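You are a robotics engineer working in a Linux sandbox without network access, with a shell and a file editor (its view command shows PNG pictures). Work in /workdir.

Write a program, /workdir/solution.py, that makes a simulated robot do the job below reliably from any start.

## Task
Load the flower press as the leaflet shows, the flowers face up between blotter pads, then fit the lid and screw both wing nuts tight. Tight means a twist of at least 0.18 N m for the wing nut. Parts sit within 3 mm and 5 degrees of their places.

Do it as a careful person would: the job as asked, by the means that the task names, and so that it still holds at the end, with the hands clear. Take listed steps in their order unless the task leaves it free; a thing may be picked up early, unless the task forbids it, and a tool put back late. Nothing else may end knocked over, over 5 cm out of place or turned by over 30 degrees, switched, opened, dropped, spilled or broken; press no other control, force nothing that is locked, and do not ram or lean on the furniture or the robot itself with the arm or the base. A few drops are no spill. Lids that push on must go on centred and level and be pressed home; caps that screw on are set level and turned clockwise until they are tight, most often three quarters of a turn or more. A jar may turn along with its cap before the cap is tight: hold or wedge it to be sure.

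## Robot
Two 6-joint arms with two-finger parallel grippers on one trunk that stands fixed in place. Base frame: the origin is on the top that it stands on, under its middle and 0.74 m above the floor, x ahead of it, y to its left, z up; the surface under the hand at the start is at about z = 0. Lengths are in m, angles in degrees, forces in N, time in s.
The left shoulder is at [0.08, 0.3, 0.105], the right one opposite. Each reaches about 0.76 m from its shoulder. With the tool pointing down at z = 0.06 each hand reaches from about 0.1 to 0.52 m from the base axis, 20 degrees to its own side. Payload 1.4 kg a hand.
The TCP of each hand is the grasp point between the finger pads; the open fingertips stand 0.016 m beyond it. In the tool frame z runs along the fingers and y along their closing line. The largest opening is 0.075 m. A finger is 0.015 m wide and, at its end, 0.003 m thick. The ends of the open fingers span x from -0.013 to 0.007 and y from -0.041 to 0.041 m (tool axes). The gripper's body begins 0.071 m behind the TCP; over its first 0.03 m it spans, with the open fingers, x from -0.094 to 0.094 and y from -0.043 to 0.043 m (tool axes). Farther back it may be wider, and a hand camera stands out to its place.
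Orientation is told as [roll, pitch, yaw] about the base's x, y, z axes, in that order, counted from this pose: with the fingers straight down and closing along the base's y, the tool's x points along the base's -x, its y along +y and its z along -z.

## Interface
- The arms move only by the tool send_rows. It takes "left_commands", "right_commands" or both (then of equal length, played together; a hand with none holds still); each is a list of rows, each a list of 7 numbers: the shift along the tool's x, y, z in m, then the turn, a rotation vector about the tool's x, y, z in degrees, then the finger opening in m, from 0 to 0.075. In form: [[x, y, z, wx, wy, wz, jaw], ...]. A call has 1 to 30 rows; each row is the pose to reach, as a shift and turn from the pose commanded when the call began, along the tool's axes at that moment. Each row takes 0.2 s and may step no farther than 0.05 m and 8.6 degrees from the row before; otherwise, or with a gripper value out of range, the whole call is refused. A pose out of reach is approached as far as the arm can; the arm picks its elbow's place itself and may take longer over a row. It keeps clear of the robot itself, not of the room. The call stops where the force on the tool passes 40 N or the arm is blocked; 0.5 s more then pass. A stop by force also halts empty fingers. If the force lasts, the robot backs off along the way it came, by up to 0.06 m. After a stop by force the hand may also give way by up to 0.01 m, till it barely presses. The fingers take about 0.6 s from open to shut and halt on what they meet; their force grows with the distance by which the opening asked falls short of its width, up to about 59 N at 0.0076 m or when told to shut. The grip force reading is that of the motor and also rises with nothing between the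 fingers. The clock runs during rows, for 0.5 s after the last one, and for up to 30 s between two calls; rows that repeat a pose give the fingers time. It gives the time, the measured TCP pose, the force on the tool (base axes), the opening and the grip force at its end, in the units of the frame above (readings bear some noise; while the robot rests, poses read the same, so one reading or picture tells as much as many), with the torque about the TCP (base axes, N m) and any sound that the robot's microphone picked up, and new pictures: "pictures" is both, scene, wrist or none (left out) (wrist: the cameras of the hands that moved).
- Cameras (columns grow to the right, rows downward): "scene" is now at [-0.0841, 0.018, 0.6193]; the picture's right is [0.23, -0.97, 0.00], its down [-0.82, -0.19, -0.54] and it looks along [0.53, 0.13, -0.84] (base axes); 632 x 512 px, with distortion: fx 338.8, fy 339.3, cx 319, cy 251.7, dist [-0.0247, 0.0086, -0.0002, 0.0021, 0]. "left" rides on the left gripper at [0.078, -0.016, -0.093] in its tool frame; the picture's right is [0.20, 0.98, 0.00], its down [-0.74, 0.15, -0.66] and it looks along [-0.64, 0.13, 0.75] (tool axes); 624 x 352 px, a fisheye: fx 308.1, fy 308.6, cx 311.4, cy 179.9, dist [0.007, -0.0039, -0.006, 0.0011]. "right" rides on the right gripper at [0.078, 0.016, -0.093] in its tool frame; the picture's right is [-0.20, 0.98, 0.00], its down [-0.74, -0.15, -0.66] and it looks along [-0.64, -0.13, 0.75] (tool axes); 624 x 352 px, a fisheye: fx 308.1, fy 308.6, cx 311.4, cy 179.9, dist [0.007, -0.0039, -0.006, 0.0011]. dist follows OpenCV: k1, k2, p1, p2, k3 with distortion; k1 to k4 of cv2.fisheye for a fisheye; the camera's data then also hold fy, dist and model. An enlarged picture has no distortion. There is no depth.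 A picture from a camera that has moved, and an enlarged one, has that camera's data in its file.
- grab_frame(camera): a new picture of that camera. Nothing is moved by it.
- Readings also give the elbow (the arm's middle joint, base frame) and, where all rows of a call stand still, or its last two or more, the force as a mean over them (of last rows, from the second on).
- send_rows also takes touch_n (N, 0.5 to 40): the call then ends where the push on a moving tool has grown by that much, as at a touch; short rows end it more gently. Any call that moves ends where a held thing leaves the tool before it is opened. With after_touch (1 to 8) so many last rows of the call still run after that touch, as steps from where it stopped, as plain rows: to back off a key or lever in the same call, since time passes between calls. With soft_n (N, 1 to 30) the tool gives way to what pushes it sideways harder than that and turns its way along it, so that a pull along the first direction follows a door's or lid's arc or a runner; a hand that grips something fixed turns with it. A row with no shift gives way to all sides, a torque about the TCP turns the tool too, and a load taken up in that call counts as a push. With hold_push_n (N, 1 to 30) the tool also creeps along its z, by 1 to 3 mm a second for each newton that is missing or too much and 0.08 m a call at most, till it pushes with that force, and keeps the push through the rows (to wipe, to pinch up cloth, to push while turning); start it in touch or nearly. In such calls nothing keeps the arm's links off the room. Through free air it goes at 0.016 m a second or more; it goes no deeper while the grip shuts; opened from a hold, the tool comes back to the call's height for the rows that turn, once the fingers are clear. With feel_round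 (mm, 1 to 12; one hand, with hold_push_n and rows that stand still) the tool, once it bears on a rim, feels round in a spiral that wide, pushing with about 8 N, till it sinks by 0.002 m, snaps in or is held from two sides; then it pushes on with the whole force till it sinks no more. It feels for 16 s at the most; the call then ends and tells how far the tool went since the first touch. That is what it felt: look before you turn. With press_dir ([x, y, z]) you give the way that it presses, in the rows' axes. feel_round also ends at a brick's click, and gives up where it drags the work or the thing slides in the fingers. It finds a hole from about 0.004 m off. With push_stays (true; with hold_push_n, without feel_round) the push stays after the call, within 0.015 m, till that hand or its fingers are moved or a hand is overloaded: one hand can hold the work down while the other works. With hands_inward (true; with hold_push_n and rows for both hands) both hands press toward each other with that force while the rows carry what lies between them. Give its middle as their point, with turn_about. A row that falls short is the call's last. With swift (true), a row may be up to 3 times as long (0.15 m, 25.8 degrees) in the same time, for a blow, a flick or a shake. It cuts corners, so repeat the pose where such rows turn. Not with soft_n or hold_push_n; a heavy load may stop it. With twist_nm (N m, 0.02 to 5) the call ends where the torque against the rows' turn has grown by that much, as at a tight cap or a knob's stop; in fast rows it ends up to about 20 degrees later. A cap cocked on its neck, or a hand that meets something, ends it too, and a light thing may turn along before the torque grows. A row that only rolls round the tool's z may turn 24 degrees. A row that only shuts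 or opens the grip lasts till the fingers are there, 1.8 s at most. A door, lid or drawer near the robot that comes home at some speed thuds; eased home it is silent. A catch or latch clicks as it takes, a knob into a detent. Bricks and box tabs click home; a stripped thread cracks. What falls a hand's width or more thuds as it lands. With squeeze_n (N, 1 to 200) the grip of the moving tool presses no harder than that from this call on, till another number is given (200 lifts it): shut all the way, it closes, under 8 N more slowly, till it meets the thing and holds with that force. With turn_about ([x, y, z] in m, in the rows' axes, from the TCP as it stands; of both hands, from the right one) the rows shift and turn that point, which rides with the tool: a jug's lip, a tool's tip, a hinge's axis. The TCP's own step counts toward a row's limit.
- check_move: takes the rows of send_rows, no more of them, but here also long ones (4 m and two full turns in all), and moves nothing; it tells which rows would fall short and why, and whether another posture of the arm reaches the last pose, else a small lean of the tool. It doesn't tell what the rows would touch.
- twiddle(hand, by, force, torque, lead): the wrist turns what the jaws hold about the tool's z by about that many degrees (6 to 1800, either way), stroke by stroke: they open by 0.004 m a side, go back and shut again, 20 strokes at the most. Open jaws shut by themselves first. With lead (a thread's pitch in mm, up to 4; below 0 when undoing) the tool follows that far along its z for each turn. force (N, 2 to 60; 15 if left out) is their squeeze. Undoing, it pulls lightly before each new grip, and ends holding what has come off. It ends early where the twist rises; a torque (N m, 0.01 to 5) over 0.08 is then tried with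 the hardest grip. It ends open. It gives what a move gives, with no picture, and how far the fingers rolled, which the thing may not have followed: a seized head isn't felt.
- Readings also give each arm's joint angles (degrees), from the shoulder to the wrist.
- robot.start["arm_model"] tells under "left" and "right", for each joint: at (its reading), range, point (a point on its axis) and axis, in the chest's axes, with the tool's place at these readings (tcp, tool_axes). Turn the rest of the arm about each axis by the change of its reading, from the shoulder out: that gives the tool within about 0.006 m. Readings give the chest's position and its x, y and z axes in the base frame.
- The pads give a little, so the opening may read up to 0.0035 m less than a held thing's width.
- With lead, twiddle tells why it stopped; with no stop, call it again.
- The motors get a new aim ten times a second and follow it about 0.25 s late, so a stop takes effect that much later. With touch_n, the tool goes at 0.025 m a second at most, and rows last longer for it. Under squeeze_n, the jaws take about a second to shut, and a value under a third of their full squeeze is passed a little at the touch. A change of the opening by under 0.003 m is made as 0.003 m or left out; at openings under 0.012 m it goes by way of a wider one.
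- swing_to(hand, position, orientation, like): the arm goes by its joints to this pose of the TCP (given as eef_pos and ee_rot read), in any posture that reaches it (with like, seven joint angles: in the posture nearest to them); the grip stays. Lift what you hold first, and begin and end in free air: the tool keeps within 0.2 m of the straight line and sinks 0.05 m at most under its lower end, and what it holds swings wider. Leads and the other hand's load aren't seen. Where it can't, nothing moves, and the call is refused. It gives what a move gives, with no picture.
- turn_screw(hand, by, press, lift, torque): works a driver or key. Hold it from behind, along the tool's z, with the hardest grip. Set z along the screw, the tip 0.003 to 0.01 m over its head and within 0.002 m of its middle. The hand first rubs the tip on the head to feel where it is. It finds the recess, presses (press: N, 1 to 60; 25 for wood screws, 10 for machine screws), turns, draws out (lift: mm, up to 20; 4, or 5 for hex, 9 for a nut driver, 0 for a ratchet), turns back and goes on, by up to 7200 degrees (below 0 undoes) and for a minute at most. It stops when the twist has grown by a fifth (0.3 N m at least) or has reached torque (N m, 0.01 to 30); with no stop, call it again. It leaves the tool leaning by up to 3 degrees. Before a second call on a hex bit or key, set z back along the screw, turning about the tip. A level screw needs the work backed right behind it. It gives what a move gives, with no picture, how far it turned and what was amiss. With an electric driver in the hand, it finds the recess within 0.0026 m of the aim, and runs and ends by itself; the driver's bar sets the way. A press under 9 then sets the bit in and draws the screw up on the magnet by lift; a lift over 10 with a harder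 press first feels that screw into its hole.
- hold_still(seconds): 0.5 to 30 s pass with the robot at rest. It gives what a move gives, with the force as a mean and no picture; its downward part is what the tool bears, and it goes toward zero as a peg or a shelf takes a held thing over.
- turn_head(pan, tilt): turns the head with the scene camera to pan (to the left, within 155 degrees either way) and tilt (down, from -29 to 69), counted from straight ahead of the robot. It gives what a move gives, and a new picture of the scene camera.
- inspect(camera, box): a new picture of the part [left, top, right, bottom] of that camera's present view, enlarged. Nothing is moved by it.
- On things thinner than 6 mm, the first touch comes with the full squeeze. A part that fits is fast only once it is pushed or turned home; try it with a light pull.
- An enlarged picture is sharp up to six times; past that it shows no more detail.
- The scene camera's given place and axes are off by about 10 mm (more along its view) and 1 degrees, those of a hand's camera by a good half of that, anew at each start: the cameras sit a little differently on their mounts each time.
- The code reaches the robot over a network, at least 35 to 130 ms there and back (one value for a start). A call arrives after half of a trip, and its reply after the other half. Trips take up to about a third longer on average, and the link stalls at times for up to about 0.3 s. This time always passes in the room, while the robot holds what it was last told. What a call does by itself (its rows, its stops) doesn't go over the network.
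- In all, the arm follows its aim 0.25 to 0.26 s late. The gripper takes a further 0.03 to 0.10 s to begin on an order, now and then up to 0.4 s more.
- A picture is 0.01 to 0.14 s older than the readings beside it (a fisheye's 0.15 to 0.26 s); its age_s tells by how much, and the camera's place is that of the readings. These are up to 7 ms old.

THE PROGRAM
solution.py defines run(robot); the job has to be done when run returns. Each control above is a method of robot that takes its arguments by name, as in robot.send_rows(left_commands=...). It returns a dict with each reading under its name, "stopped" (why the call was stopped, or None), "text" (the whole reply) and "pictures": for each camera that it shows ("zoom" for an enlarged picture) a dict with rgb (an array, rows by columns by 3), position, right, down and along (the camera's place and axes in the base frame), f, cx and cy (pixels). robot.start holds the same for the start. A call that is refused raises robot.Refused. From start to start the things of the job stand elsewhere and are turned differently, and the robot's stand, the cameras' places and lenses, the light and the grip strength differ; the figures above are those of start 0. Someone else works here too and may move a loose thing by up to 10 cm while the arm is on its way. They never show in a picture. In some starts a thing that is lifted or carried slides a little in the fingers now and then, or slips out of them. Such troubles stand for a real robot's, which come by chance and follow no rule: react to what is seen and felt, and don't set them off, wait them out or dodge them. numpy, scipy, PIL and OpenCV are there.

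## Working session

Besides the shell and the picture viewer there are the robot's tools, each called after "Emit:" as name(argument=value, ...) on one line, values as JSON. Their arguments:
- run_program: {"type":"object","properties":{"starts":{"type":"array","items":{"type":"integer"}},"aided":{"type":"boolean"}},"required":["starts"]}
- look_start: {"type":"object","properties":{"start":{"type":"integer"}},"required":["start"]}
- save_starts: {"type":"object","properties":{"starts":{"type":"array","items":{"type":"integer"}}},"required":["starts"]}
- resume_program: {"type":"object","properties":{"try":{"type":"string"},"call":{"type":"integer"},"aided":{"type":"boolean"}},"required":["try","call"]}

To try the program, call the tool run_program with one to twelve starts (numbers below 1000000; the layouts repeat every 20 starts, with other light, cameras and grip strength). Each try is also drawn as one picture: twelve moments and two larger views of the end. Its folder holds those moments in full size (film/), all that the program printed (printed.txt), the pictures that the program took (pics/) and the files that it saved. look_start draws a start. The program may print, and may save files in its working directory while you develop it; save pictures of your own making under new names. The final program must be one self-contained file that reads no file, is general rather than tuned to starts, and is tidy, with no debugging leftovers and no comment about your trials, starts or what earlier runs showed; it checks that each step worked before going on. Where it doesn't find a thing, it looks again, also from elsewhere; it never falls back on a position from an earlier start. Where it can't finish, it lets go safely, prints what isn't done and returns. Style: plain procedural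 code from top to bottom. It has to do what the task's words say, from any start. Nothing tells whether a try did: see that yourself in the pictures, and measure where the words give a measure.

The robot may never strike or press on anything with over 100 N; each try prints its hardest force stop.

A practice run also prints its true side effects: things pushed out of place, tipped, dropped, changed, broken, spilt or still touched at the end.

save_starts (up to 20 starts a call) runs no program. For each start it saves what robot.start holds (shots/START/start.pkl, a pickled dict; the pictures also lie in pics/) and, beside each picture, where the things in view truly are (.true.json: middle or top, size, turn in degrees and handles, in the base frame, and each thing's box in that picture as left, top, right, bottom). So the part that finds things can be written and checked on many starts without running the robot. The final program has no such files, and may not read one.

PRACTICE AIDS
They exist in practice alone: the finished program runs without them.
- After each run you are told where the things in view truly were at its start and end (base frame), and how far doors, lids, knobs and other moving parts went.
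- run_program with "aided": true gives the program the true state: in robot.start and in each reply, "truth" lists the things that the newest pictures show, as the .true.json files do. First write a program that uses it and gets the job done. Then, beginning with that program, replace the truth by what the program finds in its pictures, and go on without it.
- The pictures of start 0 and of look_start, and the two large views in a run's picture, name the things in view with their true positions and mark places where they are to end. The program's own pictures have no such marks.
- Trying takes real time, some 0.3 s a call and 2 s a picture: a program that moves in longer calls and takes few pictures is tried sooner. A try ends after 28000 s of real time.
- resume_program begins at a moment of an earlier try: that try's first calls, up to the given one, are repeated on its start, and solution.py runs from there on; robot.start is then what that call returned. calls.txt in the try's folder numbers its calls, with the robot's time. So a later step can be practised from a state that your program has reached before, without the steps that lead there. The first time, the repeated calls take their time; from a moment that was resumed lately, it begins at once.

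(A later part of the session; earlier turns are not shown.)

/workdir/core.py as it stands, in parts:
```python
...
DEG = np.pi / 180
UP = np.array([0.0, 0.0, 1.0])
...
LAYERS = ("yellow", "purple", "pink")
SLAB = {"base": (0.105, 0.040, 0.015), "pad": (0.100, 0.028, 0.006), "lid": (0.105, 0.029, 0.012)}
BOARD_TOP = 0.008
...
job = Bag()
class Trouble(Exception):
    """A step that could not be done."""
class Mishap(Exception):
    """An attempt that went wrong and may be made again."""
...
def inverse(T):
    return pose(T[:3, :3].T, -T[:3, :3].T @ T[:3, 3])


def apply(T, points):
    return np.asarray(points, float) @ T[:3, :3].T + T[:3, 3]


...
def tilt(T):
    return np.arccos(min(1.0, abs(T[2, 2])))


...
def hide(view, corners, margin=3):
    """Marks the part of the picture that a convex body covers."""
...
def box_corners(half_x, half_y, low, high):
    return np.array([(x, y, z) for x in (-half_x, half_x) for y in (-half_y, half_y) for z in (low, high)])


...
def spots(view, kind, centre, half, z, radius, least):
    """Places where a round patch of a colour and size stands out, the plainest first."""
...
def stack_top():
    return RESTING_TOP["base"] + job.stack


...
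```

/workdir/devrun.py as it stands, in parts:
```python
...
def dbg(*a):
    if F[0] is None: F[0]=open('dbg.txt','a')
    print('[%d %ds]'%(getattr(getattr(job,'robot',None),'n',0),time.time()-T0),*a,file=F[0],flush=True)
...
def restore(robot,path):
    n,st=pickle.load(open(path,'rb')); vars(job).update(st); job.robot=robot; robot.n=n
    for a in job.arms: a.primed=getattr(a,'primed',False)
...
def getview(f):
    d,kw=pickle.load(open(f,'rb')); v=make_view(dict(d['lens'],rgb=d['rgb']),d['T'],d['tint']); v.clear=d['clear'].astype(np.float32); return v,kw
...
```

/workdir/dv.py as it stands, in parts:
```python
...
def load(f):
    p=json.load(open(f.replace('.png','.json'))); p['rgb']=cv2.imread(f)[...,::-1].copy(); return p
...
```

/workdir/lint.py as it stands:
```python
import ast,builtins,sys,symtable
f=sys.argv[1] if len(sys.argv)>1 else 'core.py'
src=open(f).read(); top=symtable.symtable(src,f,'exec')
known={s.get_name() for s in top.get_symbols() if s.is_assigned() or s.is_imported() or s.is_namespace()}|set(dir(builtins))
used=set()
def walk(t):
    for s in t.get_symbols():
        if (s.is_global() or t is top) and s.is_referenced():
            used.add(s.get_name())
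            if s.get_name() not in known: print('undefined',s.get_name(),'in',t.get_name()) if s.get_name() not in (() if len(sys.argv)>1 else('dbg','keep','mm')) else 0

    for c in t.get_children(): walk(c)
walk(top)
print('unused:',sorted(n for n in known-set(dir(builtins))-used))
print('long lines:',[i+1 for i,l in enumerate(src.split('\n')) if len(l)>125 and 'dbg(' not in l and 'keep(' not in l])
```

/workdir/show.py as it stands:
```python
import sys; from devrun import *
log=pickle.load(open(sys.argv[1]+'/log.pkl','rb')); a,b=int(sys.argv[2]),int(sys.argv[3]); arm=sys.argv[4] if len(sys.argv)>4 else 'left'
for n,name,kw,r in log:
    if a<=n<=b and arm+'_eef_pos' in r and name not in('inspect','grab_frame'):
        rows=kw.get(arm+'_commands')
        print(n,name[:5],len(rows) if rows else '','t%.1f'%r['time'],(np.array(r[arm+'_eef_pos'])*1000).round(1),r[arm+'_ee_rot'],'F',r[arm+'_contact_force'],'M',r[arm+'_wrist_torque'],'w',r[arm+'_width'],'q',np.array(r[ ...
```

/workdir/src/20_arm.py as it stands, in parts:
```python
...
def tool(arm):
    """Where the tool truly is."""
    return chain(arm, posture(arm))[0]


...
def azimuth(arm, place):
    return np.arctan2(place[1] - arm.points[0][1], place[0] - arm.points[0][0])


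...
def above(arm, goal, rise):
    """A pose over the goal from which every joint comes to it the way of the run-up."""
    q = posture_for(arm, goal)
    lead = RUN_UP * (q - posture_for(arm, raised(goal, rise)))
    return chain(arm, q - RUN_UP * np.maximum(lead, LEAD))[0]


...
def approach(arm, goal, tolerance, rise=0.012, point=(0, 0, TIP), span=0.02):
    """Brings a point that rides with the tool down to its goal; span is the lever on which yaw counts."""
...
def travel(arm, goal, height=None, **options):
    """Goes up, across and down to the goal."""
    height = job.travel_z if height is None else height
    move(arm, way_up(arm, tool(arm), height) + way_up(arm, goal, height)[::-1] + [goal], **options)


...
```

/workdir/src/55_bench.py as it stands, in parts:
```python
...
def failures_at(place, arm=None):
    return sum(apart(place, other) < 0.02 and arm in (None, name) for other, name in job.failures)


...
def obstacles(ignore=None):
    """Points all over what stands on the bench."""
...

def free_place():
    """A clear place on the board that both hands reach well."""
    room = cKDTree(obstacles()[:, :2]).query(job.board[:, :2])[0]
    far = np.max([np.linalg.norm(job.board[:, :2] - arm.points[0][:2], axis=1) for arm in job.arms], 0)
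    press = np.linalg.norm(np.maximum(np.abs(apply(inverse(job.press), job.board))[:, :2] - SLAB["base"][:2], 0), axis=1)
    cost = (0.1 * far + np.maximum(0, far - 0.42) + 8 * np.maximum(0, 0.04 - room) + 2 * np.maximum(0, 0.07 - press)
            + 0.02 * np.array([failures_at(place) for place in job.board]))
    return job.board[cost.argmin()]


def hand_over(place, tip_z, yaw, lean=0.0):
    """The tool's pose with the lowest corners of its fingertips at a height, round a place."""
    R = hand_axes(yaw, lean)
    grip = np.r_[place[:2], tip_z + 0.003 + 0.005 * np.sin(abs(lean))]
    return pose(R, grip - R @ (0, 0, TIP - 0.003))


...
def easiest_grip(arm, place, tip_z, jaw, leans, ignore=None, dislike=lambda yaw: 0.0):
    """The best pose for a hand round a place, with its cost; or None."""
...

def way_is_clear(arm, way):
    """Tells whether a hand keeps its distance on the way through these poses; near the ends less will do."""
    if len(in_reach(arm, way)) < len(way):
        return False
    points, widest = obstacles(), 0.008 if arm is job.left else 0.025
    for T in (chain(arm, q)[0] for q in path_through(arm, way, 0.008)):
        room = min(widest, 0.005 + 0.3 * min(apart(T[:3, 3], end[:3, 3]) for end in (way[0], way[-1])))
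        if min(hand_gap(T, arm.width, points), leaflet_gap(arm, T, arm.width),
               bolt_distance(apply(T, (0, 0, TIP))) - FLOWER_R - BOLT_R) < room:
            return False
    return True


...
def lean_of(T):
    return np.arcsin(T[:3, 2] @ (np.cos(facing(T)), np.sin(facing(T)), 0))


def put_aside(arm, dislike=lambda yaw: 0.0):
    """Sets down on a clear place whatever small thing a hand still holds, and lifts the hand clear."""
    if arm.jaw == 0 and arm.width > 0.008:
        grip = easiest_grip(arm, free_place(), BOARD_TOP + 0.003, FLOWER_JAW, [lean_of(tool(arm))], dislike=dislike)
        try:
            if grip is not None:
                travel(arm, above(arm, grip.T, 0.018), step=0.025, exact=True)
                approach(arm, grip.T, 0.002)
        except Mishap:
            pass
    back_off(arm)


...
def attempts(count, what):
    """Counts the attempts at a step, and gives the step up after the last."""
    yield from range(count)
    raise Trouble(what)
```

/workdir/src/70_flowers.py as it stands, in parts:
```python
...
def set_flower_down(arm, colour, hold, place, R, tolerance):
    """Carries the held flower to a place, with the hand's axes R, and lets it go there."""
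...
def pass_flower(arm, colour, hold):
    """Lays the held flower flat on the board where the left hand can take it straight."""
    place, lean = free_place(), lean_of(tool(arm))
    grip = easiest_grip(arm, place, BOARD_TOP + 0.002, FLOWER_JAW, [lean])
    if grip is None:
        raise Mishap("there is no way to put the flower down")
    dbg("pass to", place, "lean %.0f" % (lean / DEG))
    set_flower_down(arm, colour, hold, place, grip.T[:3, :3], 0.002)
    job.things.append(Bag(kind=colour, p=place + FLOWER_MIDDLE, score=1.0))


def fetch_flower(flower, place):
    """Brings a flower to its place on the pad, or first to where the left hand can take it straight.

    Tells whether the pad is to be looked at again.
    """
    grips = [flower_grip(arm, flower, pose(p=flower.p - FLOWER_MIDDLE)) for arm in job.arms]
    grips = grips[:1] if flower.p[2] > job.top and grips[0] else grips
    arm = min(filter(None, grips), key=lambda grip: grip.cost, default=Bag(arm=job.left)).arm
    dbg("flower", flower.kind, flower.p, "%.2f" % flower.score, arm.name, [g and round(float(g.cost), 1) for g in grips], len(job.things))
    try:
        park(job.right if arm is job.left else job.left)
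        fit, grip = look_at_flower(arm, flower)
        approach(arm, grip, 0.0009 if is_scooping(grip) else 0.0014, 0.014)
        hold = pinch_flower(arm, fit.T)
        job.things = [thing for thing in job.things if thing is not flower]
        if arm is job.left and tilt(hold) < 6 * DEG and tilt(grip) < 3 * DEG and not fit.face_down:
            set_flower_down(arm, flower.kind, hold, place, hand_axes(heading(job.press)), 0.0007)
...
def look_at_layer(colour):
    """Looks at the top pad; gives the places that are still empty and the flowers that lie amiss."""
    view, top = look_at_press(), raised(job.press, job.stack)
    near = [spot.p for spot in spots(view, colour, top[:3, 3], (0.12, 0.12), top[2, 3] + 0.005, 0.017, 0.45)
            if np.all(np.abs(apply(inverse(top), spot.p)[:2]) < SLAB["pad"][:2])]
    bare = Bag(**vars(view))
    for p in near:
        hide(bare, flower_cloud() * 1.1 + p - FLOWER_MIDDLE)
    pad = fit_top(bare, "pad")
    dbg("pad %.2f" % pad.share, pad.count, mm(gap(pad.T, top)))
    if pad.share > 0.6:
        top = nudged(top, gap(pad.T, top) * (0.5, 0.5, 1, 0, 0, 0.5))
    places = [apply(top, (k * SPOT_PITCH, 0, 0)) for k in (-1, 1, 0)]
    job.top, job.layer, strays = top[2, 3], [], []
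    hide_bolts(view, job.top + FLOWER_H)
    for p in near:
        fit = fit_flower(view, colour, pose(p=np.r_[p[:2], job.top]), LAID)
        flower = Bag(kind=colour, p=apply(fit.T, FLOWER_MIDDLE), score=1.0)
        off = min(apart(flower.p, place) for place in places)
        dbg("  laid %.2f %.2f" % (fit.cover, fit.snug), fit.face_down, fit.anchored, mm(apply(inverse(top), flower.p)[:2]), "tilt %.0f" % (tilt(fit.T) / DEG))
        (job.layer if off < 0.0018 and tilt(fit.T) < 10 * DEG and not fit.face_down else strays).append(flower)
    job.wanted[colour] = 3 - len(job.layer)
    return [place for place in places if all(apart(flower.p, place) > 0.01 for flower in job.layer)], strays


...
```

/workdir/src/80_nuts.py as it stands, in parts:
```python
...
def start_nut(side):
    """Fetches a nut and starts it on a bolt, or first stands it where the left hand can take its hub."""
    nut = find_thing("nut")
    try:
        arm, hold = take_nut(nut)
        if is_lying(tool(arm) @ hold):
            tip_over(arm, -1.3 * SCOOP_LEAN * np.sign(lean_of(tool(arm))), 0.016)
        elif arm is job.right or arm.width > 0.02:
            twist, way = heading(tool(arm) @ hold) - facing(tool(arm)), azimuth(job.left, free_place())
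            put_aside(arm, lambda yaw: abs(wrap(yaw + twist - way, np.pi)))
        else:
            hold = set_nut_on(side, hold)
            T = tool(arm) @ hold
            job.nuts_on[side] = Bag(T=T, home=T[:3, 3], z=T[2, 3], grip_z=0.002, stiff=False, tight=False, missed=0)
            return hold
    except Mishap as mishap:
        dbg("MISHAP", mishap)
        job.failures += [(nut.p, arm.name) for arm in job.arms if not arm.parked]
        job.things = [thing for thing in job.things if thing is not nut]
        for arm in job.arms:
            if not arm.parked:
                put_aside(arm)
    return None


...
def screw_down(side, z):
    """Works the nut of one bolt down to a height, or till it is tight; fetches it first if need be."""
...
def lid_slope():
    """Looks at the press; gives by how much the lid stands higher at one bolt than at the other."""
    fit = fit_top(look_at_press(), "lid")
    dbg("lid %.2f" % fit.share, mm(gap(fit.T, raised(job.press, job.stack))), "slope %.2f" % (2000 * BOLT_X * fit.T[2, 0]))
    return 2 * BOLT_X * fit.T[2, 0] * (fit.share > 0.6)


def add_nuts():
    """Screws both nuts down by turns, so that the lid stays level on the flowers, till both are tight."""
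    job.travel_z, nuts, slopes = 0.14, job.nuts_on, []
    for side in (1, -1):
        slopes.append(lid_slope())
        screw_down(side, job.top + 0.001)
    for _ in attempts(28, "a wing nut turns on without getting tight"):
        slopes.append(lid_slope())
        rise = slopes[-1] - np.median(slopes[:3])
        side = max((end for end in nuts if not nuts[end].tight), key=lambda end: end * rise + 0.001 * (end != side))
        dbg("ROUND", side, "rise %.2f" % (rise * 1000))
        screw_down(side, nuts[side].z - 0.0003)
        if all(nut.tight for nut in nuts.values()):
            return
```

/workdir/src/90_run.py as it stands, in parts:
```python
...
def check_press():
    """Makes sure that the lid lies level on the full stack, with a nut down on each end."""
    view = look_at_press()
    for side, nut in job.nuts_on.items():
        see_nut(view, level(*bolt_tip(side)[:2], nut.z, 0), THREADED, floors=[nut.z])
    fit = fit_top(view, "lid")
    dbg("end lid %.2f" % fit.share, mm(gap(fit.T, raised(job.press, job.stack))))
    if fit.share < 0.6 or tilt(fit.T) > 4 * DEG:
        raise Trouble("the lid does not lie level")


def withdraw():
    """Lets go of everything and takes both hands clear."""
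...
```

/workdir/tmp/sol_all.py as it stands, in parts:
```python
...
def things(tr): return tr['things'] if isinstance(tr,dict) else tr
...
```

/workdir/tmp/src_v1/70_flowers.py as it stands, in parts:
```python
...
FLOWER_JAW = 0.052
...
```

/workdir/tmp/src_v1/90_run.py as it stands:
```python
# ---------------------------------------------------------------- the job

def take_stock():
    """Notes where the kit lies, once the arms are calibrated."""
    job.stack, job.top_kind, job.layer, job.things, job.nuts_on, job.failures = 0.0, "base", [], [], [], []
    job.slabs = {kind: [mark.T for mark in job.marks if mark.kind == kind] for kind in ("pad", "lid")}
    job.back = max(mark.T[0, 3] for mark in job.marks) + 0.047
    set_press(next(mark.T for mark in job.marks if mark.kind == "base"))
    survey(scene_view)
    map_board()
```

```bash
cd /workdir && python3 - <<'E'
import glob,re
for run in ('029','034'):
  for d in sorted(glob.glob('runs/%s_*'%run)):
    last=None; out=[]
    for ln in open(d+'/dbg.txt'):
        m=re.search(r'\] flower (\w+) \[([^\]]*)\] \S+ (\w+)',ln)
        if m: last=([float(x) for x in m.group(2).split()],m.group(3))
        m=re.search(r'\[(\d+) .*\] width (0\.0[23]\d*) (\S+)',ln)
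        if m and last and (last[0][2]>0.025 or float(m.group(2))<0.0292 or float(m.group(3))>8): out.append('%s:%s%s %.1f/%s'%(m.group(1),'PAD' if last[0][2]>0.025 else 'brd',last[1][0],1000*float(m.group(2)),m.group(3)))
    print(d[5:],' '.join(out))
E
python3 show.py runs/034_start7 240 246; python3 show.py runs/034_start7 255 260; grep -E "glide" runs/034_start7/dbg.txt | awk -F'[[ ]' '$2>240 && $2<258' | cut -c1-120
```

```text
029_start0 137:brdl 27.7/2.6 382:brdl 31.2/11.4
029_start1 122:brdl 34.9/9.1 248:PADl 30.9/4.9
029_start12 
029_start16 
029_start17 85:PADl 31.2/6.0 337:PADl 33.3/2.4 391:PADl 32.0/4.0
029_start18 182:brdl 33.0/9.0 345:PADl 33.2/2.8
029_start2 139:brdr 28.1/0.0
029_start4 119:PADl 31.7/3.6 330:PADl 29.9/3.7
029_start5 123:PADl 29.4/4.8
029_start6 156:PADl 34.3/1.4 310:brdr 30.4/16.1 325:brdl 31.8/13.7
029_start7 129:brdl 30.4/11.2 281:brdl 30.3/16.1 334:brdl 28.4/15.3
029_start9 84:PADl 31.9/3.4 136:PADl 31.7/3.2 254:PADl 31.9/3.3 372:PADl 30.0/4.3
034_start10 
034_start11 314:PADl 30.8/4.9
034_start13 104:brdl 33.4/11.2
034_start14 107:PADl 31.1/4.9
034_start15 81:PADl 30.9/8.4 255:brdr 33.5/8.6
034_start16 158:brdl 33.0/11.6
034_start18 87:brdl 32.8/17.3 236:PADl 31.8/3.8 252:PADl 31.7/4.3 328:PADl 32.2/10.5
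034_start19 72:brdl 31.4/9.5 93:brdr 31.4/9.4
034_start3 165:PADl 33.6/1.7 236:PADl 31.5/3.1 295:PADl 30.4/5.9
034_start6 126:PADl 31.8/3.1 260:PADl 31.1/4.1 372:PADl 31.8/3.3
034_start7 243:PADl 27.9/13.0 257:PADl 27.5/18.8 273:PADl 30.8/3.6
034_start8 
240 send_ 14 t596.2 [333.9  54.7  94.8] [-1.1, -0.3, -88.5] F [-2.5, 2.7, -0.3] M [-0.03, 0.0, 0.01] w 0.0529 q [ 46.   29.3  74.5  76.7  89.  -42.5] 
242 send_ 17 t600.7 [332.5  54.9  63.7] [-1.0, 0.4, -88.2] F [-0.1, 0.8, 0.2] M [-0.01, -0.01, 0.01] w 0.0529 q [ 46.4  29.9  80.7  70.3  89.5 -41.9] 
243 send_ 2 t603.4 [332.5  54.9  63.8] [-0.9, 0.3, -88.3] F [0.5, -0.2, 1.6] M [-0.02, 0.03, -0.03] w 0.0279 q [ 46.4  29.9  80.7  70.3  89.5 -41.9] 
244 send_ 11 t606.1 [334.8  57.   83.1] [-1.5, 0.0, -92.1] F [2.2, -0.4, -0.8] M [0.02, 0.04, 0.01] w 0.027 q [ 46.   29.2  77.4  74.5  89.  -46.1] 
246 send_ 16 t610.2 [331.6  55.3  63.9] [-1.1, 0.4, -91.9] F [-0.5, 0.6, -0.8] M [-0.02, 0.02, 0.01] w 0.027 q [ 46.7  29.4  81.5  70.2  89.5 -45.2] 
255 send_ 17 t628.8 [333.3  58.5  63.4] [-1.2, 0.6, -88.0] F [-2.3, 4.0, -3.3] M [-0.02, -0.03, 0.01] w 0.0541 q [ 45.9  29.8  81.1  70.4  89.5 -42.1] 
256 send_ 4 t630.1 [333.   57.7  63.5] [-1.1, 0.5, -88.1] F [0.2, -1.5, 0.8] M [0.02, 0.03, 0.0] w 0.0541 q [ 46.   29.7  81.1  70.3  89.5 -42.1] 
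257 send_ 2 t633.0 [332.9  57.7  63.5] [-1.1, 0.5, -88.1] F [1.1, -1.1, 0.4] M [0.05, 0.04, -0.03] w 0.0275 q [ 46.   29.7  81.1  70.3  89.5 -42.1] 
258 send_ 11 t635.8 [334.2  57.9  83.3] [-1.3, -0.3, -91.9] F [-1.7, 1.2, -0.2] M [-0.07, 0.02, 0.03] w 0.0269 q [ 45.9  28.6  78.1  74.   88.9 -46. ] 
260 send_ 14 t639.5 [332.1  56.7  64.1] [-1.5, 0.7, -91.9] F [-0.9, -0.2, -0.1] M [0.0, 0.0, 0.03] w 0.0269 q [ 46.5  29.7  81.   70.8  89.4 -45.4] 
[242 593s]    glide [0.28 0.71 6.15 6.35 0.68 0.63] [ 0.28  0.68 -0.7   0.24 -0.04  0.06]
[246 606s]    glide [0.67 0.19 3.79 4.02 0.71 0.99] [ 0.71  0.39  1.01  0.18 -0.13  0.13]
[247 608s]    glide [0.29 0.   0.   0.   0.89 0.3 ] [ 0.68  0.57  0.53 -0.37  0.58  0.12]
[248 609s]    glide [0.   0.   0.   0.   0.33 0.  ] [-0.35 -0.27  0.23 -0.65  0.9   0.12]
[255 623s]    glide [0.45 0.74 6.3  6.38 0.67 0.83] [ 0.06 -1.55 -0.3   0.05 -0.24  0.09]
[256 624s]    glide [0.14 0.   0.   0.27 0.   0.21] [ 0.35 -0.73 -0.4   0.14 -0.14  0.19]
```

```bash
cd /workdir
python3 - <<'E'
import re
def sub(path,a,b):
    s=open(path).read(); assert s.count(a)==1,(path,a,s.count(a)); open(path,'w').write(s.replace(a,b))
s=open('src/55_bench.py').read()
i,j=s.index('def free_place():'),s.index('def hand_over(')
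s=s[:i]+'''def free_places():
    """Places on the board with what speaks against each; first those that are clear and near both hands."""
    room = cKDTree(obstacles()[:, :2]).query(job.board[:, :2])[0]
    far = np.max([np.linalg.norm(job.board[:, :2] - arm.points[0][:2], axis=1) for arm in job.arms], 0)
    press = np.maximum(np.abs(apply(inverse(job.press), job.board))[:, :2] - SLAB["base"][:2], 0)
    cost = (far + 30 * np.maximum(0, far - 0.44) + 80 * np.maximum(0, 0.04 - room)
            + 20 * np.maximum(0, 0.07 - np.linalg.norm(press, axis=1))
            + 0.2 * np.array([failures_at(place) for place in job.board]))
    for _ in range(10):
        place = job.board[cost.argmin()]
        yield place, cost.min()
        cost[np.linalg.norm(job.board - place, axis=1) < 0.02] += 100


'''+s[j:]
i=s.index('def way_is_clear(')
s=s[:i]+'''def place_to_unload(arm, dislike=lambda yaw: 0.0):
    """A clear place for what a hand holds, from which the left hand can take it straight, and the pose there."""
    options = []
    for place, cost in free_places():
        if options and cost > min(option.cost for option in options):
            break
        grip = easiest_grip(arm, place, BOARD_TOP + 0.003, FLOWER_JAW, [lean_of(tool(arm))], dislike=dislike)
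        if grip is not None:
            again = easiest_grip(job.left, place, BOARD_TOP + 0.002, FLOWER_JAW, [0.0])
            options.append(Bag(place=place, T=grip.T, cost=cost + grip.cost + (again.cost if again else 10)))
    if not options:
        raise Mishap("there is no place to put it down")
    best = min(options, key=lambda option: option.cost)
    dbg("unload at", best.place, "cost %.1f of %d" % (best.cost, len(options)))
    return best.place, best.T


'''+s[i:]
open('src/55_bench.py','w').write(s)
sub('src/55_bench.py','''        grip = easiest_grip(arm, free_place(), BOARD_TOP + 0.003, FLOWER_JAW, [lean_of(tool(arm))], dislike=dislike)
        try:
            if grip is not None:
                travel(arm, above(arm, grip.T, 0.018), step=0.025, exact=True)
                approach(arm, grip.T, 0.002)
''','''        try:
            goal = place_to_unload(arm, dislike)[1]
            travel(arm, above(arm, goal, 0.018), step=0.025, exact=True)
            approach(arm, goal, 0.002)
''')
sub('src/70_flowers.py','''    place, lean = free_place(), lean_of(tool(arm))
    grip = easiest_grip(arm, place, BOARD_TOP + 0.002, FLOWER_JAW, [lean])
    if grip is None:
        raise Mishap("there is no way to put the flower down")
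    dbg("pass to", place, "lean %.0f" % (lean / DEG))
    set_flower_down(arm, colour, hold, place, grip.T[:3, :3], 0.002)
''','''    place, goal = place_to_unload(arm)
    set_flower_down(arm, colour, hold, place, goal[:3, :3], 0.002)
''')
sub('src/70_flowers.py','''key=lambda grip: grip.cost, default=Bag(arm=job.left)).arm
''','''default=Bag(arm=job.left),
              key=lambda grip: grip.cost + 0.3 * (grip.arm is job.right)).arm
''')
sub('src/70_flowers.py','''        (job.layer if off < 0.0018 and tilt(fit.T) < 10 * DEG and not fit.face_down else strays).append(flower)
''','''        if off < 0.0018 and tilt(fit.T) < 18 * DEG and not fit.face_down:
            job.layer.append(flower)
        elif off < 0.015 or fit.cover > 0.75 and not failures_at(flower.p) > 2:
            strays.append(flower)
''')
sub('src/80_nuts.py','azimuth(job.left, free_place())','azimuth(job.left, next(free_places())[0])')
sub('src/80_nuts.py','''        screw_down(side, job.top + 0.001)
    for _ in attempts(28, "a wing nut turns on without getting tight"):
        slopes.append(lid_slope())
        rise = slopes[-1] - np.median(slopes[:3])
        side = max((end for end in nuts if not nuts[end].tight), key=lambda end: end * rise + 0.001 * (end != side))
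''','''        screw_down(side, max(job.top, stack_top()) + 0.003)
    for _ in attempts(40, "a wing nut turns on without getting tight"):
        slopes.append(lid_slope())
        rise, loose = slopes[-1] - np.median(slopes[:5]), [end for end in nuts if not nuts[end].tight]
        highest = max(loose, key=lambda end: nuts[end].z)
        if abs(rise) < 0.001 and nuts[highest].z > job.top + 0.001:
            side = highest
        else:
            side = max(loose, key=lambda end: end * rise + 0.001 * (end != side))
''')
sub('src/90_run.py','''        raise Trouble("the lid does not lie level")
''','''        raise Trouble("the lid does not lie level")
    if any(spots(view, colour, job.press[:3, 3], (0.12, 0.12), BOARD_TOP + 0.005, 0.017, 0.6) for colour in LAYERS):
        raise Trouble("a flower has come out of the press")
''')
sub('src/90_run.py','''    """Makes sure that the lid lies level on the full stack, with a nut down on each end."""''','''    """Makes sure that the lid lies level on the full stack, with a nut down on each end and no flower outside."""''')
E
./build.sh && python3 lint.py; cat devrun.py | head -90
```

```text
unused: ['run']
long lines: []
"""dev wrapper: records calls, allows checkpoints."""
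import sys; sys.path.insert(0,'/workdir')
from dv import *
import os, traceback
class Rec:
    def __init__(s,robot):
        s.r=robot; s.start=robot.start; s.Refused=robot.Refused; s.n=0; s.log=[]; s.last=robot.start; s.truth=robot.start.get('truth')
    def __getattr__(s,name):
        f=getattr(s.r,name)
        def g(**kw):
            r=f(**kw); s.n+=1; s.last=r
            if r.get('truth'): s.truth=r['truth']
            s.log.append((s.n,name,kw,{k:v for k,v in r.items() if k not in('pictures','text')}))
            odd=[k for k in r if not any(k.startswith(p) for p in('left_','right_','chest','head','time','text','stopped','pictures','truth')) and 'joints allow' not in k and 'stops so far' not in k]
            if r.get('stopped') or (odd and name!='inspect' and name!='grab_frame'): dbg('!! call',s.n,name,r.get('stopped'),[(k,r[k]) for k in odd])
            return r
        return g
F=[None]; T0=time.time()
def dbg(*a):
    if F[0] is None: F[0]=open('dbg.txt','a')
    print('[%d %ds]'%(getattr(getattr(job,'robot',None),'n',0),time.time()-T0),*a,file=F[0],flush=True)
core.dbg=dbg
def state(): return {k:v for k,v in vars(job).items() if k!='robot'}
def checkpoint(name):
    pickle.dump((job.robot.n,state()),open('ck_%s.pkl'%name,'wb')); dbg('CHECKPOINT',name)
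def restore(robot,path):
    n,st=pickle.load(open(path,'rb')); vars(job).update(st); job.robot=robot; robot.n=n
    for a in job.arms: a.primed=getattr(a,'primed',False)
NV=[0]
def keep(tag,view,**kw):
    os.makedirs('views',exist_ok=True); NV[0]+=1
    d={k:v for k,v in vars(view).items() if k in('lens','T')}; d['rgb']=(view.rgb-4).astype(np.uint8); d['clear']=view.clear>0.5
    d['tint']=(float(np.log(view.rgb[0,0,0]/view.rgb[0,0,1])-view.red[0,0]),float(np.log(view.rgb[0,0,1]/view.rgb[0,0,2])-view.yellow[0,0]))
    pickle.dump((d,kw),open('views/%04d_%03d_%s.pkl'%(job.robot.n,NV[0],tag),'wb'))
def getview(f):
    d,kw=pickle.load(open(f,'rb')); v=make_view(dict(d['lens'],rgb=d['rgb']),d['T'],d['tint']); v.clear=d['clear'].astype(np.float32); return v,kw
def guarded(robot,fn):
    R=Rec(robot)
    try: fn(R)
    except Exception: dbg(traceback.format_exc()); print(traceback.format_exc()[-300:])
    pickle.dump(R.log,open('log.pkl','wb')); pickle.dump(LAGS,open('lags.pkl','wb')); dbg('end cpu',time.process_time())
def spy(name,fn):
    f=getattr(core,name)
    def g(*a,**k):
        r=f(*a,**k); fn(r,*a,**k); return r
    setattr(core,name,g)
core.keep=keep
def mm(g): return (np.asarray(g)*np.r_[[1000]*3,[1/DEG]*3][:len(g)]).round(2)
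core.mm=mm
LAGS=[]
_ll=core.learn_lag
def ll(arm,motor,direction,rate):
    LAGS.append((arm.name,rate,arm.motor.copy(),np.array(direction,float),lag_along(arm,direction)+motor-arm.motor,motor-arm.motor)); _ll(arm,motor,direction,rate)
core.learn_lag=ll
```

```bash
cd /workdir && cat > tmp/unl.py <<'E'
import sys; sys.path.insert(0,'/workdir')
from devrun import *
import core
core.dbg=lambda *a: None
class R: n=0
seen=set()
for f in sorted(glob.glob('runs/034_*/ck_cal.pkl'))+sorted(glob.glob('runs/029_*/ck_cal.pkl')):
    st=f.split('start')[1].split('/')[0]
    if st in seen: continue
    seen.add(st); restore(R(),f); out=[]
    for lean in (0,20):
        job_things=list(job.things)
        for k in range(2):
            core.lean_of=lambda T: lean*DEG
            t=time.time(); msg=[]
            core.dbg=lambda *a: msg.append(a[-1])
            try:
                p,T=core.place_to_unload(job.right); a=core.easiest_grip(job.left,p,0.01,FLOWER_JAW,[0.0])
                out.append('(%d,%d) %s L%.1f %.1fs'%(p[0]*1000,p[1]*1000,msg[-1][5:],a.cost if a else 99,time.time()-t))
                job.things.append(Bag(kind='pink',p=p+0.0045*UP,score=1))
            except Mishap as e: out.append('NONE')
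        job.things=job_things
    print(st,' | '.join(out))
E
python3 tmp/unl.py
```

```text
10 (285,-53) 1.3 of 10 L0.1 0.4s | (250,6) 1.8 of 9 L0.0 0.3s | (285,-53) 2.0 of 10 L0.1 0.3s | (250,6) 2.4 of 10 L0.0 0.3s
11 (218,-113) 1.5 of 10 L0.1 0.6s | (188,-28) 1.5 of 10 L0.1 0.3s | (218,-113) 2.2 of 10 L0.1 0.6s | (188,-28) 2.2 of 10 L0.1 0.3s
13 (253,-55) 1.2 of 4 L0.0 0.1s | (228,119) 2.5 of 10 L0.0 0.3s | (253,-55) 1.9 of 10 L0.0 0.3s | (228,119) 3.1 of 10 L0.0 0.3s
14 (277,-76) 1.2 of 10 L0.0 0.6s | (227,18) 1.4 of 6 L0.0 0.3s | (277,-76) 1.9 of 10 L0.0 0.6s | (227,18) 2.1 of 10 L0.0 0.8s
15 (220,-51) 1.2 of 10 L0.0 0.3s | (225,8) 1.3 of 10 L0.0 0.3s | (230,-31) 1.9 of 10 L0.0 0.3s | (285,-51) 2.1 of 10 L0.0 0.3s
16 (345,-4) 1.2 of 10 L0.0 0.4s | (275,70) 1.3 of 10 L0.0 0.6s | (345,-4) 1.9 of 10 L0.0 0.3s | (275,70) 1.9 of 10 L0.0 0.4s
18 (280,-28) 1.2 of 10 L0.0 0.3s | (265,21) 2.0 of 9 L0.1 0.4s | (280,-28) 1.9 of 10 L0.0 0.3s | (265,21) 2.7 of 10 L0.1 0.3s
19 (219,-75) 1.2 of 9 L0.0 0.3s | (279,-70) 1.4 of 7 L0.1 0.4s | (219,-75) 1.9 of 10 L0.0 0.3s | (279,-70) 2.0 of 10 L0.1 0.4s
3 (237,12) 1.6 of 4 L0.0 0.1s | (252,97) 2.9 of 10 L0.1 0.5s | (237,12) 2.3 of 10 L0.0 0.3s | (252,97) 3.6 of 10 L0.1 0.5s
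6 (280,4) 1.2 of 10 L0.0 0.3s | (280,64) 1.2 of 8 L0.0 0.2s | (300,4) 1.9 of 10 L0.0 0.3s | (275,59) 1.9 of 10 L0.0 0.3s
7 (217,-8) 1.3 of 6 L0.0 0.2s | (192,96) 1.4 of 4 L0.0 0.1s | (217,-8) 2.0 of 10 L0.0 0.3s | (192,96) 2.1 of 10 L0.0 0.3s
8 (363,-78) 3.6 of 10 L0.3 0.4s | (258,121) 3.7 of 9 L0.1 0.4s | (263,91) 4.2 of 10 L0.2 0.4s | (363,-38) 4.3 of 10 L0.2 0.7s
0 (256,-71) 1.3 of 9 L0.0 0.3s | (186,113) 1.7 of 9 L0.0 0.3s | (271,-56) 1.9 of 10 L0.0 0.3s | (186,113) 2.4 of 10 L0.0 0.3s
1 (222,14) 1.3 of 10 L0.0 0.3s | (257,-30) 1.8 of 10 L0.0 0.5s | (232,-20) 2.0 of 10 L0.0 0.3s | (202,24) 2.5 of 10 L0.0 0.6s
12 (195,0) 1.1 of 10 L0.0 0.3s | (185,-59) 1.2 of 9 L0.0 0.4s | (195,0) 1.8 of 10 L0.0 0.3s | (185,-59) 1.9 of 10 L0.0 0.5s
17 (227,-99) 1.2 of 7 L0.0 0.2s | (277,-69) 1.4 of 5 L0.0 0.1s | (227,-99) 1.9 of 10 L0.0 0.4s | (277,-69) 2.1 of 10 L0.0 0.3s
2 (253,-6) 1.2 of 8 L0.0 0.3s | (293,-51) 1.5 of 8 L0.2 0.4s | (253,-6) 1.9 of 10 L0.0 0.4s | (293,-51) 2.1 of 10 L0.2 0.7s
4 (203,-39) 1.2 of 10 L0.0 0.3s | (253,-74) 1.2 of 10 L0.0 0.3s | (203,-39) 1.9 of 10 L0.0 0.3s | (253,-74) 1.9 of 10 L0.0 0.3s
5 (272,-40) 1.6 of 8 L0.0 0.3s | (232,119) 2.2 of 10 L0.0 0.5s | (272,-40) 2.2 of 10 L0.0 0.3s | (232,119) 2.6 of 10 L0.0 0.4s
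9 (231,-30) 1.2 of 10 L0.0 0.3s | (281,-65) 1.3 of 6 L0.0 0.2s | (231,-30) 1.9 of 10 L0.0 0.3s | (281,-65) 1.9 of 10 L0.0 0.3s
```

```bash
cd /workdir && python3 - <<'E'
import pickle
for st in (10,3):
  L=pickle.load(open('runs/034_start%d/log.pkl'%st,'rb'))
  for e in L[-5:]:
    t=e[3].get('truth'); t=t and (t['things'] if isinstance(t,dict) else t)
    print(st,e[0],e[1],e[2].get('camera'),t and ' '.join(x['name'][:6].replace(' ','_') for x in t))
E
tail -5 runs/034_start10/calls.txt | cut -c1-200; cat runs/034_start10/printed.txt | head; cat strip.py; cat src/30_cam.py
```

```text
10 697 inspect right press_ blotte yellow yellow yellow blotte purple purple purple blotte pink_d pink_d pink_d blotte press_ wing_n
10 698 send_rows None press_ blotte yellow yellow yellow blotte purple purple purple blotte pink_d pink_d pink_d blotte press_ wing_n
10 699 inspect left press_ blotte yellow yellow yellow blotte purple purple purple blotte pink_d pink_d pink_d blotte press_ wing_n
10 700 send_rows None press_ blotte yellow yellow yellow blotte purple purple purple blotte pink_d pink_d pink_d blotte press_ wing_n
10 701 inspect right press_ blotte yellow yellow yellow blotte purple purple purple blotte pink_d pink_d pink_d blotte press_ wing_n
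3 910 inspect right press_ blotte yellow yellow yellow blotte purple purple purple blotte pink_d pink_d pink_d blotte press_ wing_n
3 911 send_rows None press_ blotte yellow yellow yellow blotte purple purple purple blotte pink_d pink_d pink_d blotte press_ wing_n
3 912 inspect left press_ blotte yellow yellow yellow blotte purple purple purple blotte pink_d pink_d pink_d blotte press_ wing_n
3 913 send_rows None press_ blotte yellow yellow yellow blotte purple purple purple blotte pink_d pink_d pink_d blotte press_ wing_n
3 914 inspect right press_ blotte yellow yellow yellow blotte purple purple purple blotte pink_d pink_d pink_d blotte press_ wing_n
697 1739.9 s inspect
698 1743.6 s send_rows
699 1743.7 s inspect
700 1749.8 s send_rows
701 1749.9 s inspect
The press is loaded and both wing nuts are tight.
"""core.py minus dbg()/keep() statements -> final.py"""
import ast,sys
src=open('core.py').read(); lines=src.split('\n'); tree=ast.parse(src); drop=set()
def isdbg(s):
    if isinstance(s,ast.Expr) and isinstance(s.value,ast.Call) and getattr(s.value.func,'id','') in('dbg','keep'): return True
    if isinstance(s,ast.If) and not s.orelse and all(isdbg(b) for b in s.body): return True
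    return False
for n in ast.walk(tree):
    if isinstance(n,ast.stmt) and isdbg(n): drop|=set(range(n.lineno-1,n.end_lineno))
out='\n'.join(l for i,l in enumerate(lines) if i not in drop)
t=ast.parse(out)
# unused exception names
ls=out.split('\n')
for n in ast.walk(t):
    if isinstance(n,ast.ExceptHandler) and n.name and not any(isinstance(m,ast.Name) and m.id==n.name for b in n.body for m in ast.walk(b)):
        ls[n.lineno-1]=ls[n.lineno-1].replace(' as '+n.name,'')
out='\n'.join(ls); ast.parse(out)
open('final.py','w').write(out)
for i,l in enumerate(ls):
    if len(l)>120: print('long',i+1,len(l))
    if 'dbg' in l or 'mm(' in l.replace('per_mm(','') or 'keep(' in l: print('left',i+1,l)
print(len(ls),'lines')
# ---------------------------------------------------------------- pictures

def camera_pose(picture):
    return pose(squared([picture["right"], picture["down"], picture["along"]]), picture["position"])


def project(view, points):
    """The pixels at which points of the base frame show."""
    lens = view.lens
    x, y, z = np.moveaxis((np.asarray(points, float) - view.T[:3, 3]) @ view.T[:3, :3], -1, 0)
    if lens.get("model") == "fisheye":
        radius = np.hypot(x, y) + 1e-12
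        angle = np.minimum(np.arctan2(radius, z), 1.5)
        scale = angle * np.polyval([*lens["dist"][::-1], 1], angle ** 2) / radius
        u, v = x * scale, y * scale
    else:
        u, v = x / np.maximum(z, 1e-3), y / np.maximum(z, 1e-3)
        if "dist" in lens:
            k1, k2, p1, p2, k3 = lens["dist"]
            r2 = np.minimum(u * u + v * v, 4)
            scale = 1 + r2 * (k1 + r2 * (k2 + r2 * k3))
            u, v = (u * scale + 2 * p1 * u * v + p2 * (r2 + 2 * u * u),
                    v * scale + p1 * (r2 + 2 * v * v) + 2 * p2 * u * v)
    return np.stack([lens["cx"] + lens["f"] * u, lens["cy"] + lens.get("fy", lens["f"]) * v], -1).clip(-3e3, 3e3)


def sample(image, pixels, outside=0.0):
    grid = pixels.reshape(len(pixels), -1, 2).astype(np.float32)
    values = cv2.remap(image, grid[..., 0], grid[..., 1], cv2.INTER_LINEAR,
                       borderMode=cv2.BORDER_CONSTANT, borderValue=(outside,) * 4)
    return values.reshape(pixels.shape[:-1] + image.shape[2:])


def lens_of(picture):
    return {"size": np.shape(picture["rgb"])[:2], **{k: v for k, v in picture.items() if k != "rgb"}}


def make_view(picture, T, tint):
    """A picture with its camera's pose, and two hue maps that count from the board's colour."""
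    rgb = np.asarray(picture["rgb"], np.float32) + 4
    log = np.log(rgb)
    tint = (0, 0) if tint is None else tint
    view = Bag(lens=lens_of(picture), T=T, rgb=rgb,
               red=log[..., 0] - log[..., 1] - np.float32(tint[0]),
               yellow=log[..., 1] - log[..., 2] - np.float32(tint[1]),
               light=rgb.mean(2), clear=np.ones(rgb.shape[:2], np.float32))
    view.clear[:3] = view.clear[-3:] = view.clear[:, :3] = view.clear[:, -3:] = 0
    return view


def hide(view, corners, margin=3):
    """Marks the part of the picture that a convex body covers."""
    corners = np.asarray(corners)
    share = np.linspace(0, 1, 5)[:, None, None, None]
    points = (corners[:, None] * share + corners[None] * (1 - share)).reshape(-1, 3)
    hull = cv2.convexHull(project(view, points).round().astype(np.int32))
    view.clear = view.clear.copy()
    cv2.fillConvexPoly(view.clear, hull, 0)
    cv2.polylines(view.clear, [hull], True, 0, 2 * margin + 1)


def finger_parts(width):
    """Convex pieces of both fingers, in the tool's frame."""
    rings = np.array([(16, -5.2, 5.5, 0, 3.2), (-3, -20, 5.5, 0, 6), (-24, -34.5, 6.5, 1, 12),
                      (-47.5, -45.5, 7, 3, 22), (-77.5, -25, 9, 6, 29)]) / 1000
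    return [np.array([(x, side * (width / 2 + y), z) for z, back, front, inner, outer in rings[k:k + 2]
                      for x in (back, front) for y in (inner, outer)]) for side in (-1, 1) for k in range(4)]


def hand_view(arm, points=None):
    """What the hand's camera sees now; enlarged round the points if there are any."""
    camera = tool(arm) @ arm.eye
    if points is not None:
        picture = job.robot.inspect(camera=arm.name, box=zoom_box(arm.lens, camera, points))["pictures"]["zoom"]
    else:
        picture = (arm.reply.get("pictures") or job.robot.grab_frame(camera=arm.name)["pictures"])[arm.name]
    view = make_view(picture, camera, arm.tint)
    for part in finger_parts(arm.width):
        hide(view, apply(tool(arm), part), 2 + round(picture["f"] / 300) if arm.tips else 18)
    return view


def zoom_box(lens, camera, points):
    pixels = project(Bag(lens=lens, T=camera), points)
    height, width = lens["size"]
    low, high = pixels.min(0).clip(0, [width - 20, height - 20]), pixels.max(0).clip(20, [width, height])
    return [int(low[0]), int(low[1]), int(high[0]), int(high[1])]


def scene_view(points):
    """An enlarged picture from the scene camera that takes in these points."""
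    camera = nudged(job.scene_given, job.scene_errors)
    picture = job.robot.inspect(camera="scene", box=zoom_box(job.scene_lens, camera, points))["pictures"]["zoom"]
    view = make_view(picture, camera, job.scene_tint)
    for arm in job.arms:
        T, places, _ = chain(arm, posture(arm))
        spine = [arm.points[0] * [1, 1, 0], *places[1:5], T[:3, 3] - 0.06 * T[:3, 2]]
        for a, b in zip(spine, spine[1:]):
            hide(view, np.vstack([box_corners(0.03, 0.03, -0.03, 0.03) + end for end in (a, b)]))
        for part in finger_parts(arm.width) + [box_corners(0.1, 0.045, -0.11, -0.07)]:
            hide(view, apply(T, part))
    return view


def box_corners(half_x, half_y, low, high):
    return np.array([(x, y, z) for x in (-half_x, half_x) for y in (-half_y, half_y) for z in (low, high)])


def ground_grid(centre, half_x, half_y, z, cell):
    xs, ys = np.arange(-half_x, half_x + 1e-9, cell), np.arange(-half_y, half_y + 1e-9, cell)
    return np.stack(np.broadcast_arrays(centre[0] + xs[:, None], centre[1] + ys[None], z), -1)


def ramp(values, low, high):
    return np.clip((values - low) / (high - low), 0, 1).astype(np.float32)


def likeness(view, kind):
    """From 0 to 1, how much each pixel has the colour of this kind of thing."""
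    red, yellow = (cv2.GaussianBlur(channel, (0, 0), 0.8) for channel in (view.red, view.yellow))
    if kind == "pad":
        return ramp(red + 0.5 * yellow, -0.09, -0.19) * ramp(yellow, -0.6, -0.45)
    if kind in ("base", "lid"):
        return ramp(red, 0.07, 0.15) * ramp(yellow, -0.15, -0.02) * ramp(yellow - red, 0.4, 0.2)
    if kind == "board":
        return ramp(np.abs(red), 0.08, 0.04) * ramp(np.abs(yellow), 0.14, 0.08)
    if kind == "green":
        return ramp(red, -0.19, -0.3) * ramp(yellow, -0.2, -0.05)
    if kind == "brass":
        return ramp(yellow - 0.5 * red, 0.15, 0.35)
    rosy = ramp(red - 0.45 * yellow, 0.16, 0.3) * ramp(yellow, -0.12, -0.28)
    if kind == "purple":
        return rosy * ramp(red + 0.4 * yellow, 0.07, 0.01)
    if kind == "pink":
        return rosy * ramp(red + 0.4 * yellow, 0.01, 0.07)
    return ramp(yellow - red, 0.18, 0.42)
```

```bash
cd /workdir && cat > tmp/epilogue.py <<'E'


# ---------------------------------------------------------------- development log
import os, pickle, time, traceback
_T0, _F, _NV = time.time(), [None], [0]
class Rec:
    def __init__(s,robot):
        s.r=robot; s.start=robot.start; s.Refused=robot.Refused; s.n=0; s.log=[]
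    def __getattr__(s,name):
        f=getattr(s.r,name)
        def g(**kw):
            r=f(**kw); s.n+=1
            s.log.append((s.n,name,kw,{k:v for k,v in r.items() if k not in('pictures','text')}))
            if r.get('stopped'): dbg('!! call',s.n,name,r.get('stopped'))
            return r
        return g
def dbg(*a):
    if _F[0] is None: _F[0]=open('dbg.txt','a')
    print('[%d %ds]'%(getattr(getattr(job,'robot',None),'n',0),time.time()-_T0),*a,file=_F[0],flush=True)
def checkpoint(name):
    pickle.dump((job.robot.n,{k:v for k,v in vars(job).items() if k!='robot'}),open('ck_%s.pkl'%name,'wb')); dbg('CHECKPOINT',name)
def keep(tag,view,**kw):
    os.makedirs('views',exist_ok=True); _NV[0]+=1
    d={k:v for k,v in vars(view).items() if k in('lens','T')}; d['rgb']=(view.rgb-4).astype(np.uint8); d['clear']=view.clear>0.5
    d['tint']=(float(np.log(view.rgb[0,0,0]/view.rgb[0,0,1])-view.red[0,0]),float(np.log(view.rgb[0,0,1]/view.rgb[0,0,2])-view.yellow[0,0]))
    pickle.dump((d,kw),open('views/%04d_%03d_%s.pkl'%(job.robot.n,_NV[0],tag),'wb'))
def mm(g): return (np.asarray(g)*np.r_[[1000]*3,[1/DEG]*3][:len(g)]).round(2)
def _spy(name,fn):
    f=globals()[name]
    def g(*a,**k):
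        r=f(*a,**k); fn(r,*a,**k); return r
    globals()[name]=g
_spy('take_stock',lambda r:(dbg('misfit',np.sort(job.misfit)[-6:].round(1),'median %.1f'%np.median(job.misfit)),checkpoint('cal')))
_spy('add_slab',lambda r,kind:checkpoint('%s%d'%(kind,round(job.stack*1000))))
_spy('add_flowers',lambda r,colour:checkpoint('%s_%d'%(colour,job.robot.n)))
_sd=screw_down
def screw_down(side,z):
    dbg('SCREW',side,'%.1f'%(z*1000)); _sd(side,z); checkpoint('nut_%d'%job.robot.n)
_run=run
def run(robot):
    np.set_printoptions(precision=4,suppress=True,linewidth=200)
    R=Rec(robot)
    try: _run(R)
    except Exception: dbg(traceback.format_exc()); print(traceback.format_exc()[-300:])
    pickle.dump(R.log,open('log.pkl','wb')); dbg('end cpu',time.process_time())
E
cat > mkdev.sh <<'E'
#!/bin/sh
./build.sh && cat core.py tmp/epilogue.py > solution.py && python3 -c "import ast;ast.parse(open('solution.py').read())" && python3 lint.py
E
chmod +x mkdev.sh; ./mkdev.sh; grep -n "def dbg\|def keep\|def mm" core.py; cat build.sh; python3 -c "import solution; print('ok')"; cp core.py tmp/core_035.py
```

```text
unused: ['run']
long lines: []
#!/bin/bash
cd /workdir && cat src/*.py | python3 -c "import sys; print(sys.stdin.read().rstrip())" > core.py && python3 -c "import core"
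ok
```

```bash
cd /workdir && cat > tmp/chk.py <<'E'
# offline: last-check and layer logic on kept views
import sys; sys.path.insert(0,'/workdir')
from devrun import *
core.dbg=lambda *a: None
for d in sorted(glob.glob('runs/034_*')):
    fs=sorted(glob.glob(d+'/views/*_press.pkl'))
    v,kw=getview(fs[-1])
    if kw['stack']<0.06: continue
    print(d[5:],[[round(s.score,2) for s in spots(v,c,kw['T'][:3,3],(0.12,0.12),BOARD_TOP+0.005,0.017,0.2)] for c in LAYERS])
E
python3 tmp/chk.py
```

```text
034_start10 [[0.7], [], []]
034_start11 [[0.7], [], []]
034_start13 [[0.68, 0.41], [0.81], [0.39]]
034_start15 [[0.69], [], []]
034_start16 [[0.69], [], []]
034_start18 [[0.65], [], []]
034_start19 [[0.68], [], []]
034_start3 [[0.68], [], []]
034_start6 [[0.68], [], []]
034_start7 [[0.67], [], []]
```

```bash
cd /workdir && python3 - <<'E'
def sub(path,a,b):
    s=open(path).read(); assert s.count(a)==1,(path,a,s.count(a)); open(path,'w').write(s.replace(a,b))
sub('src/90_run.py','''    if any(spots(''','''    hide(view, apply(job.press, box_corners(0.105, 0.02, job.stack, job.stack + 0.02)))
    if any(spots(''')
sub('src/90_run.py','0.017, 0.6) for colour','0.017, 0.5) for colour')
sub('tmp/chk.py',"    print(d[5:]","    hide(v, apply(kw['T'], box_corners(0.105, 0.02, kw['stack'], kw['stack'] + 0.02)))\n    print(d[5:]")
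E
./mkdev.sh; python3 tmp/chk.py; cp core.py tmp/core_035.py
```

```text
unused: ['run']
long lines: []
034_start10 [[], [], []]
034_start11 [[], [], []]
034_start13 [[0.41], [0.81], [0.39]]
034_start15 [[], [], []]
034_start16 [[], [], []]
034_start18 [[], [], []]
034_start19 [[], [], []]
034_start3 [[], [], []]
034_start6 [[], [], []]
034_start7 [[], [], []]
```

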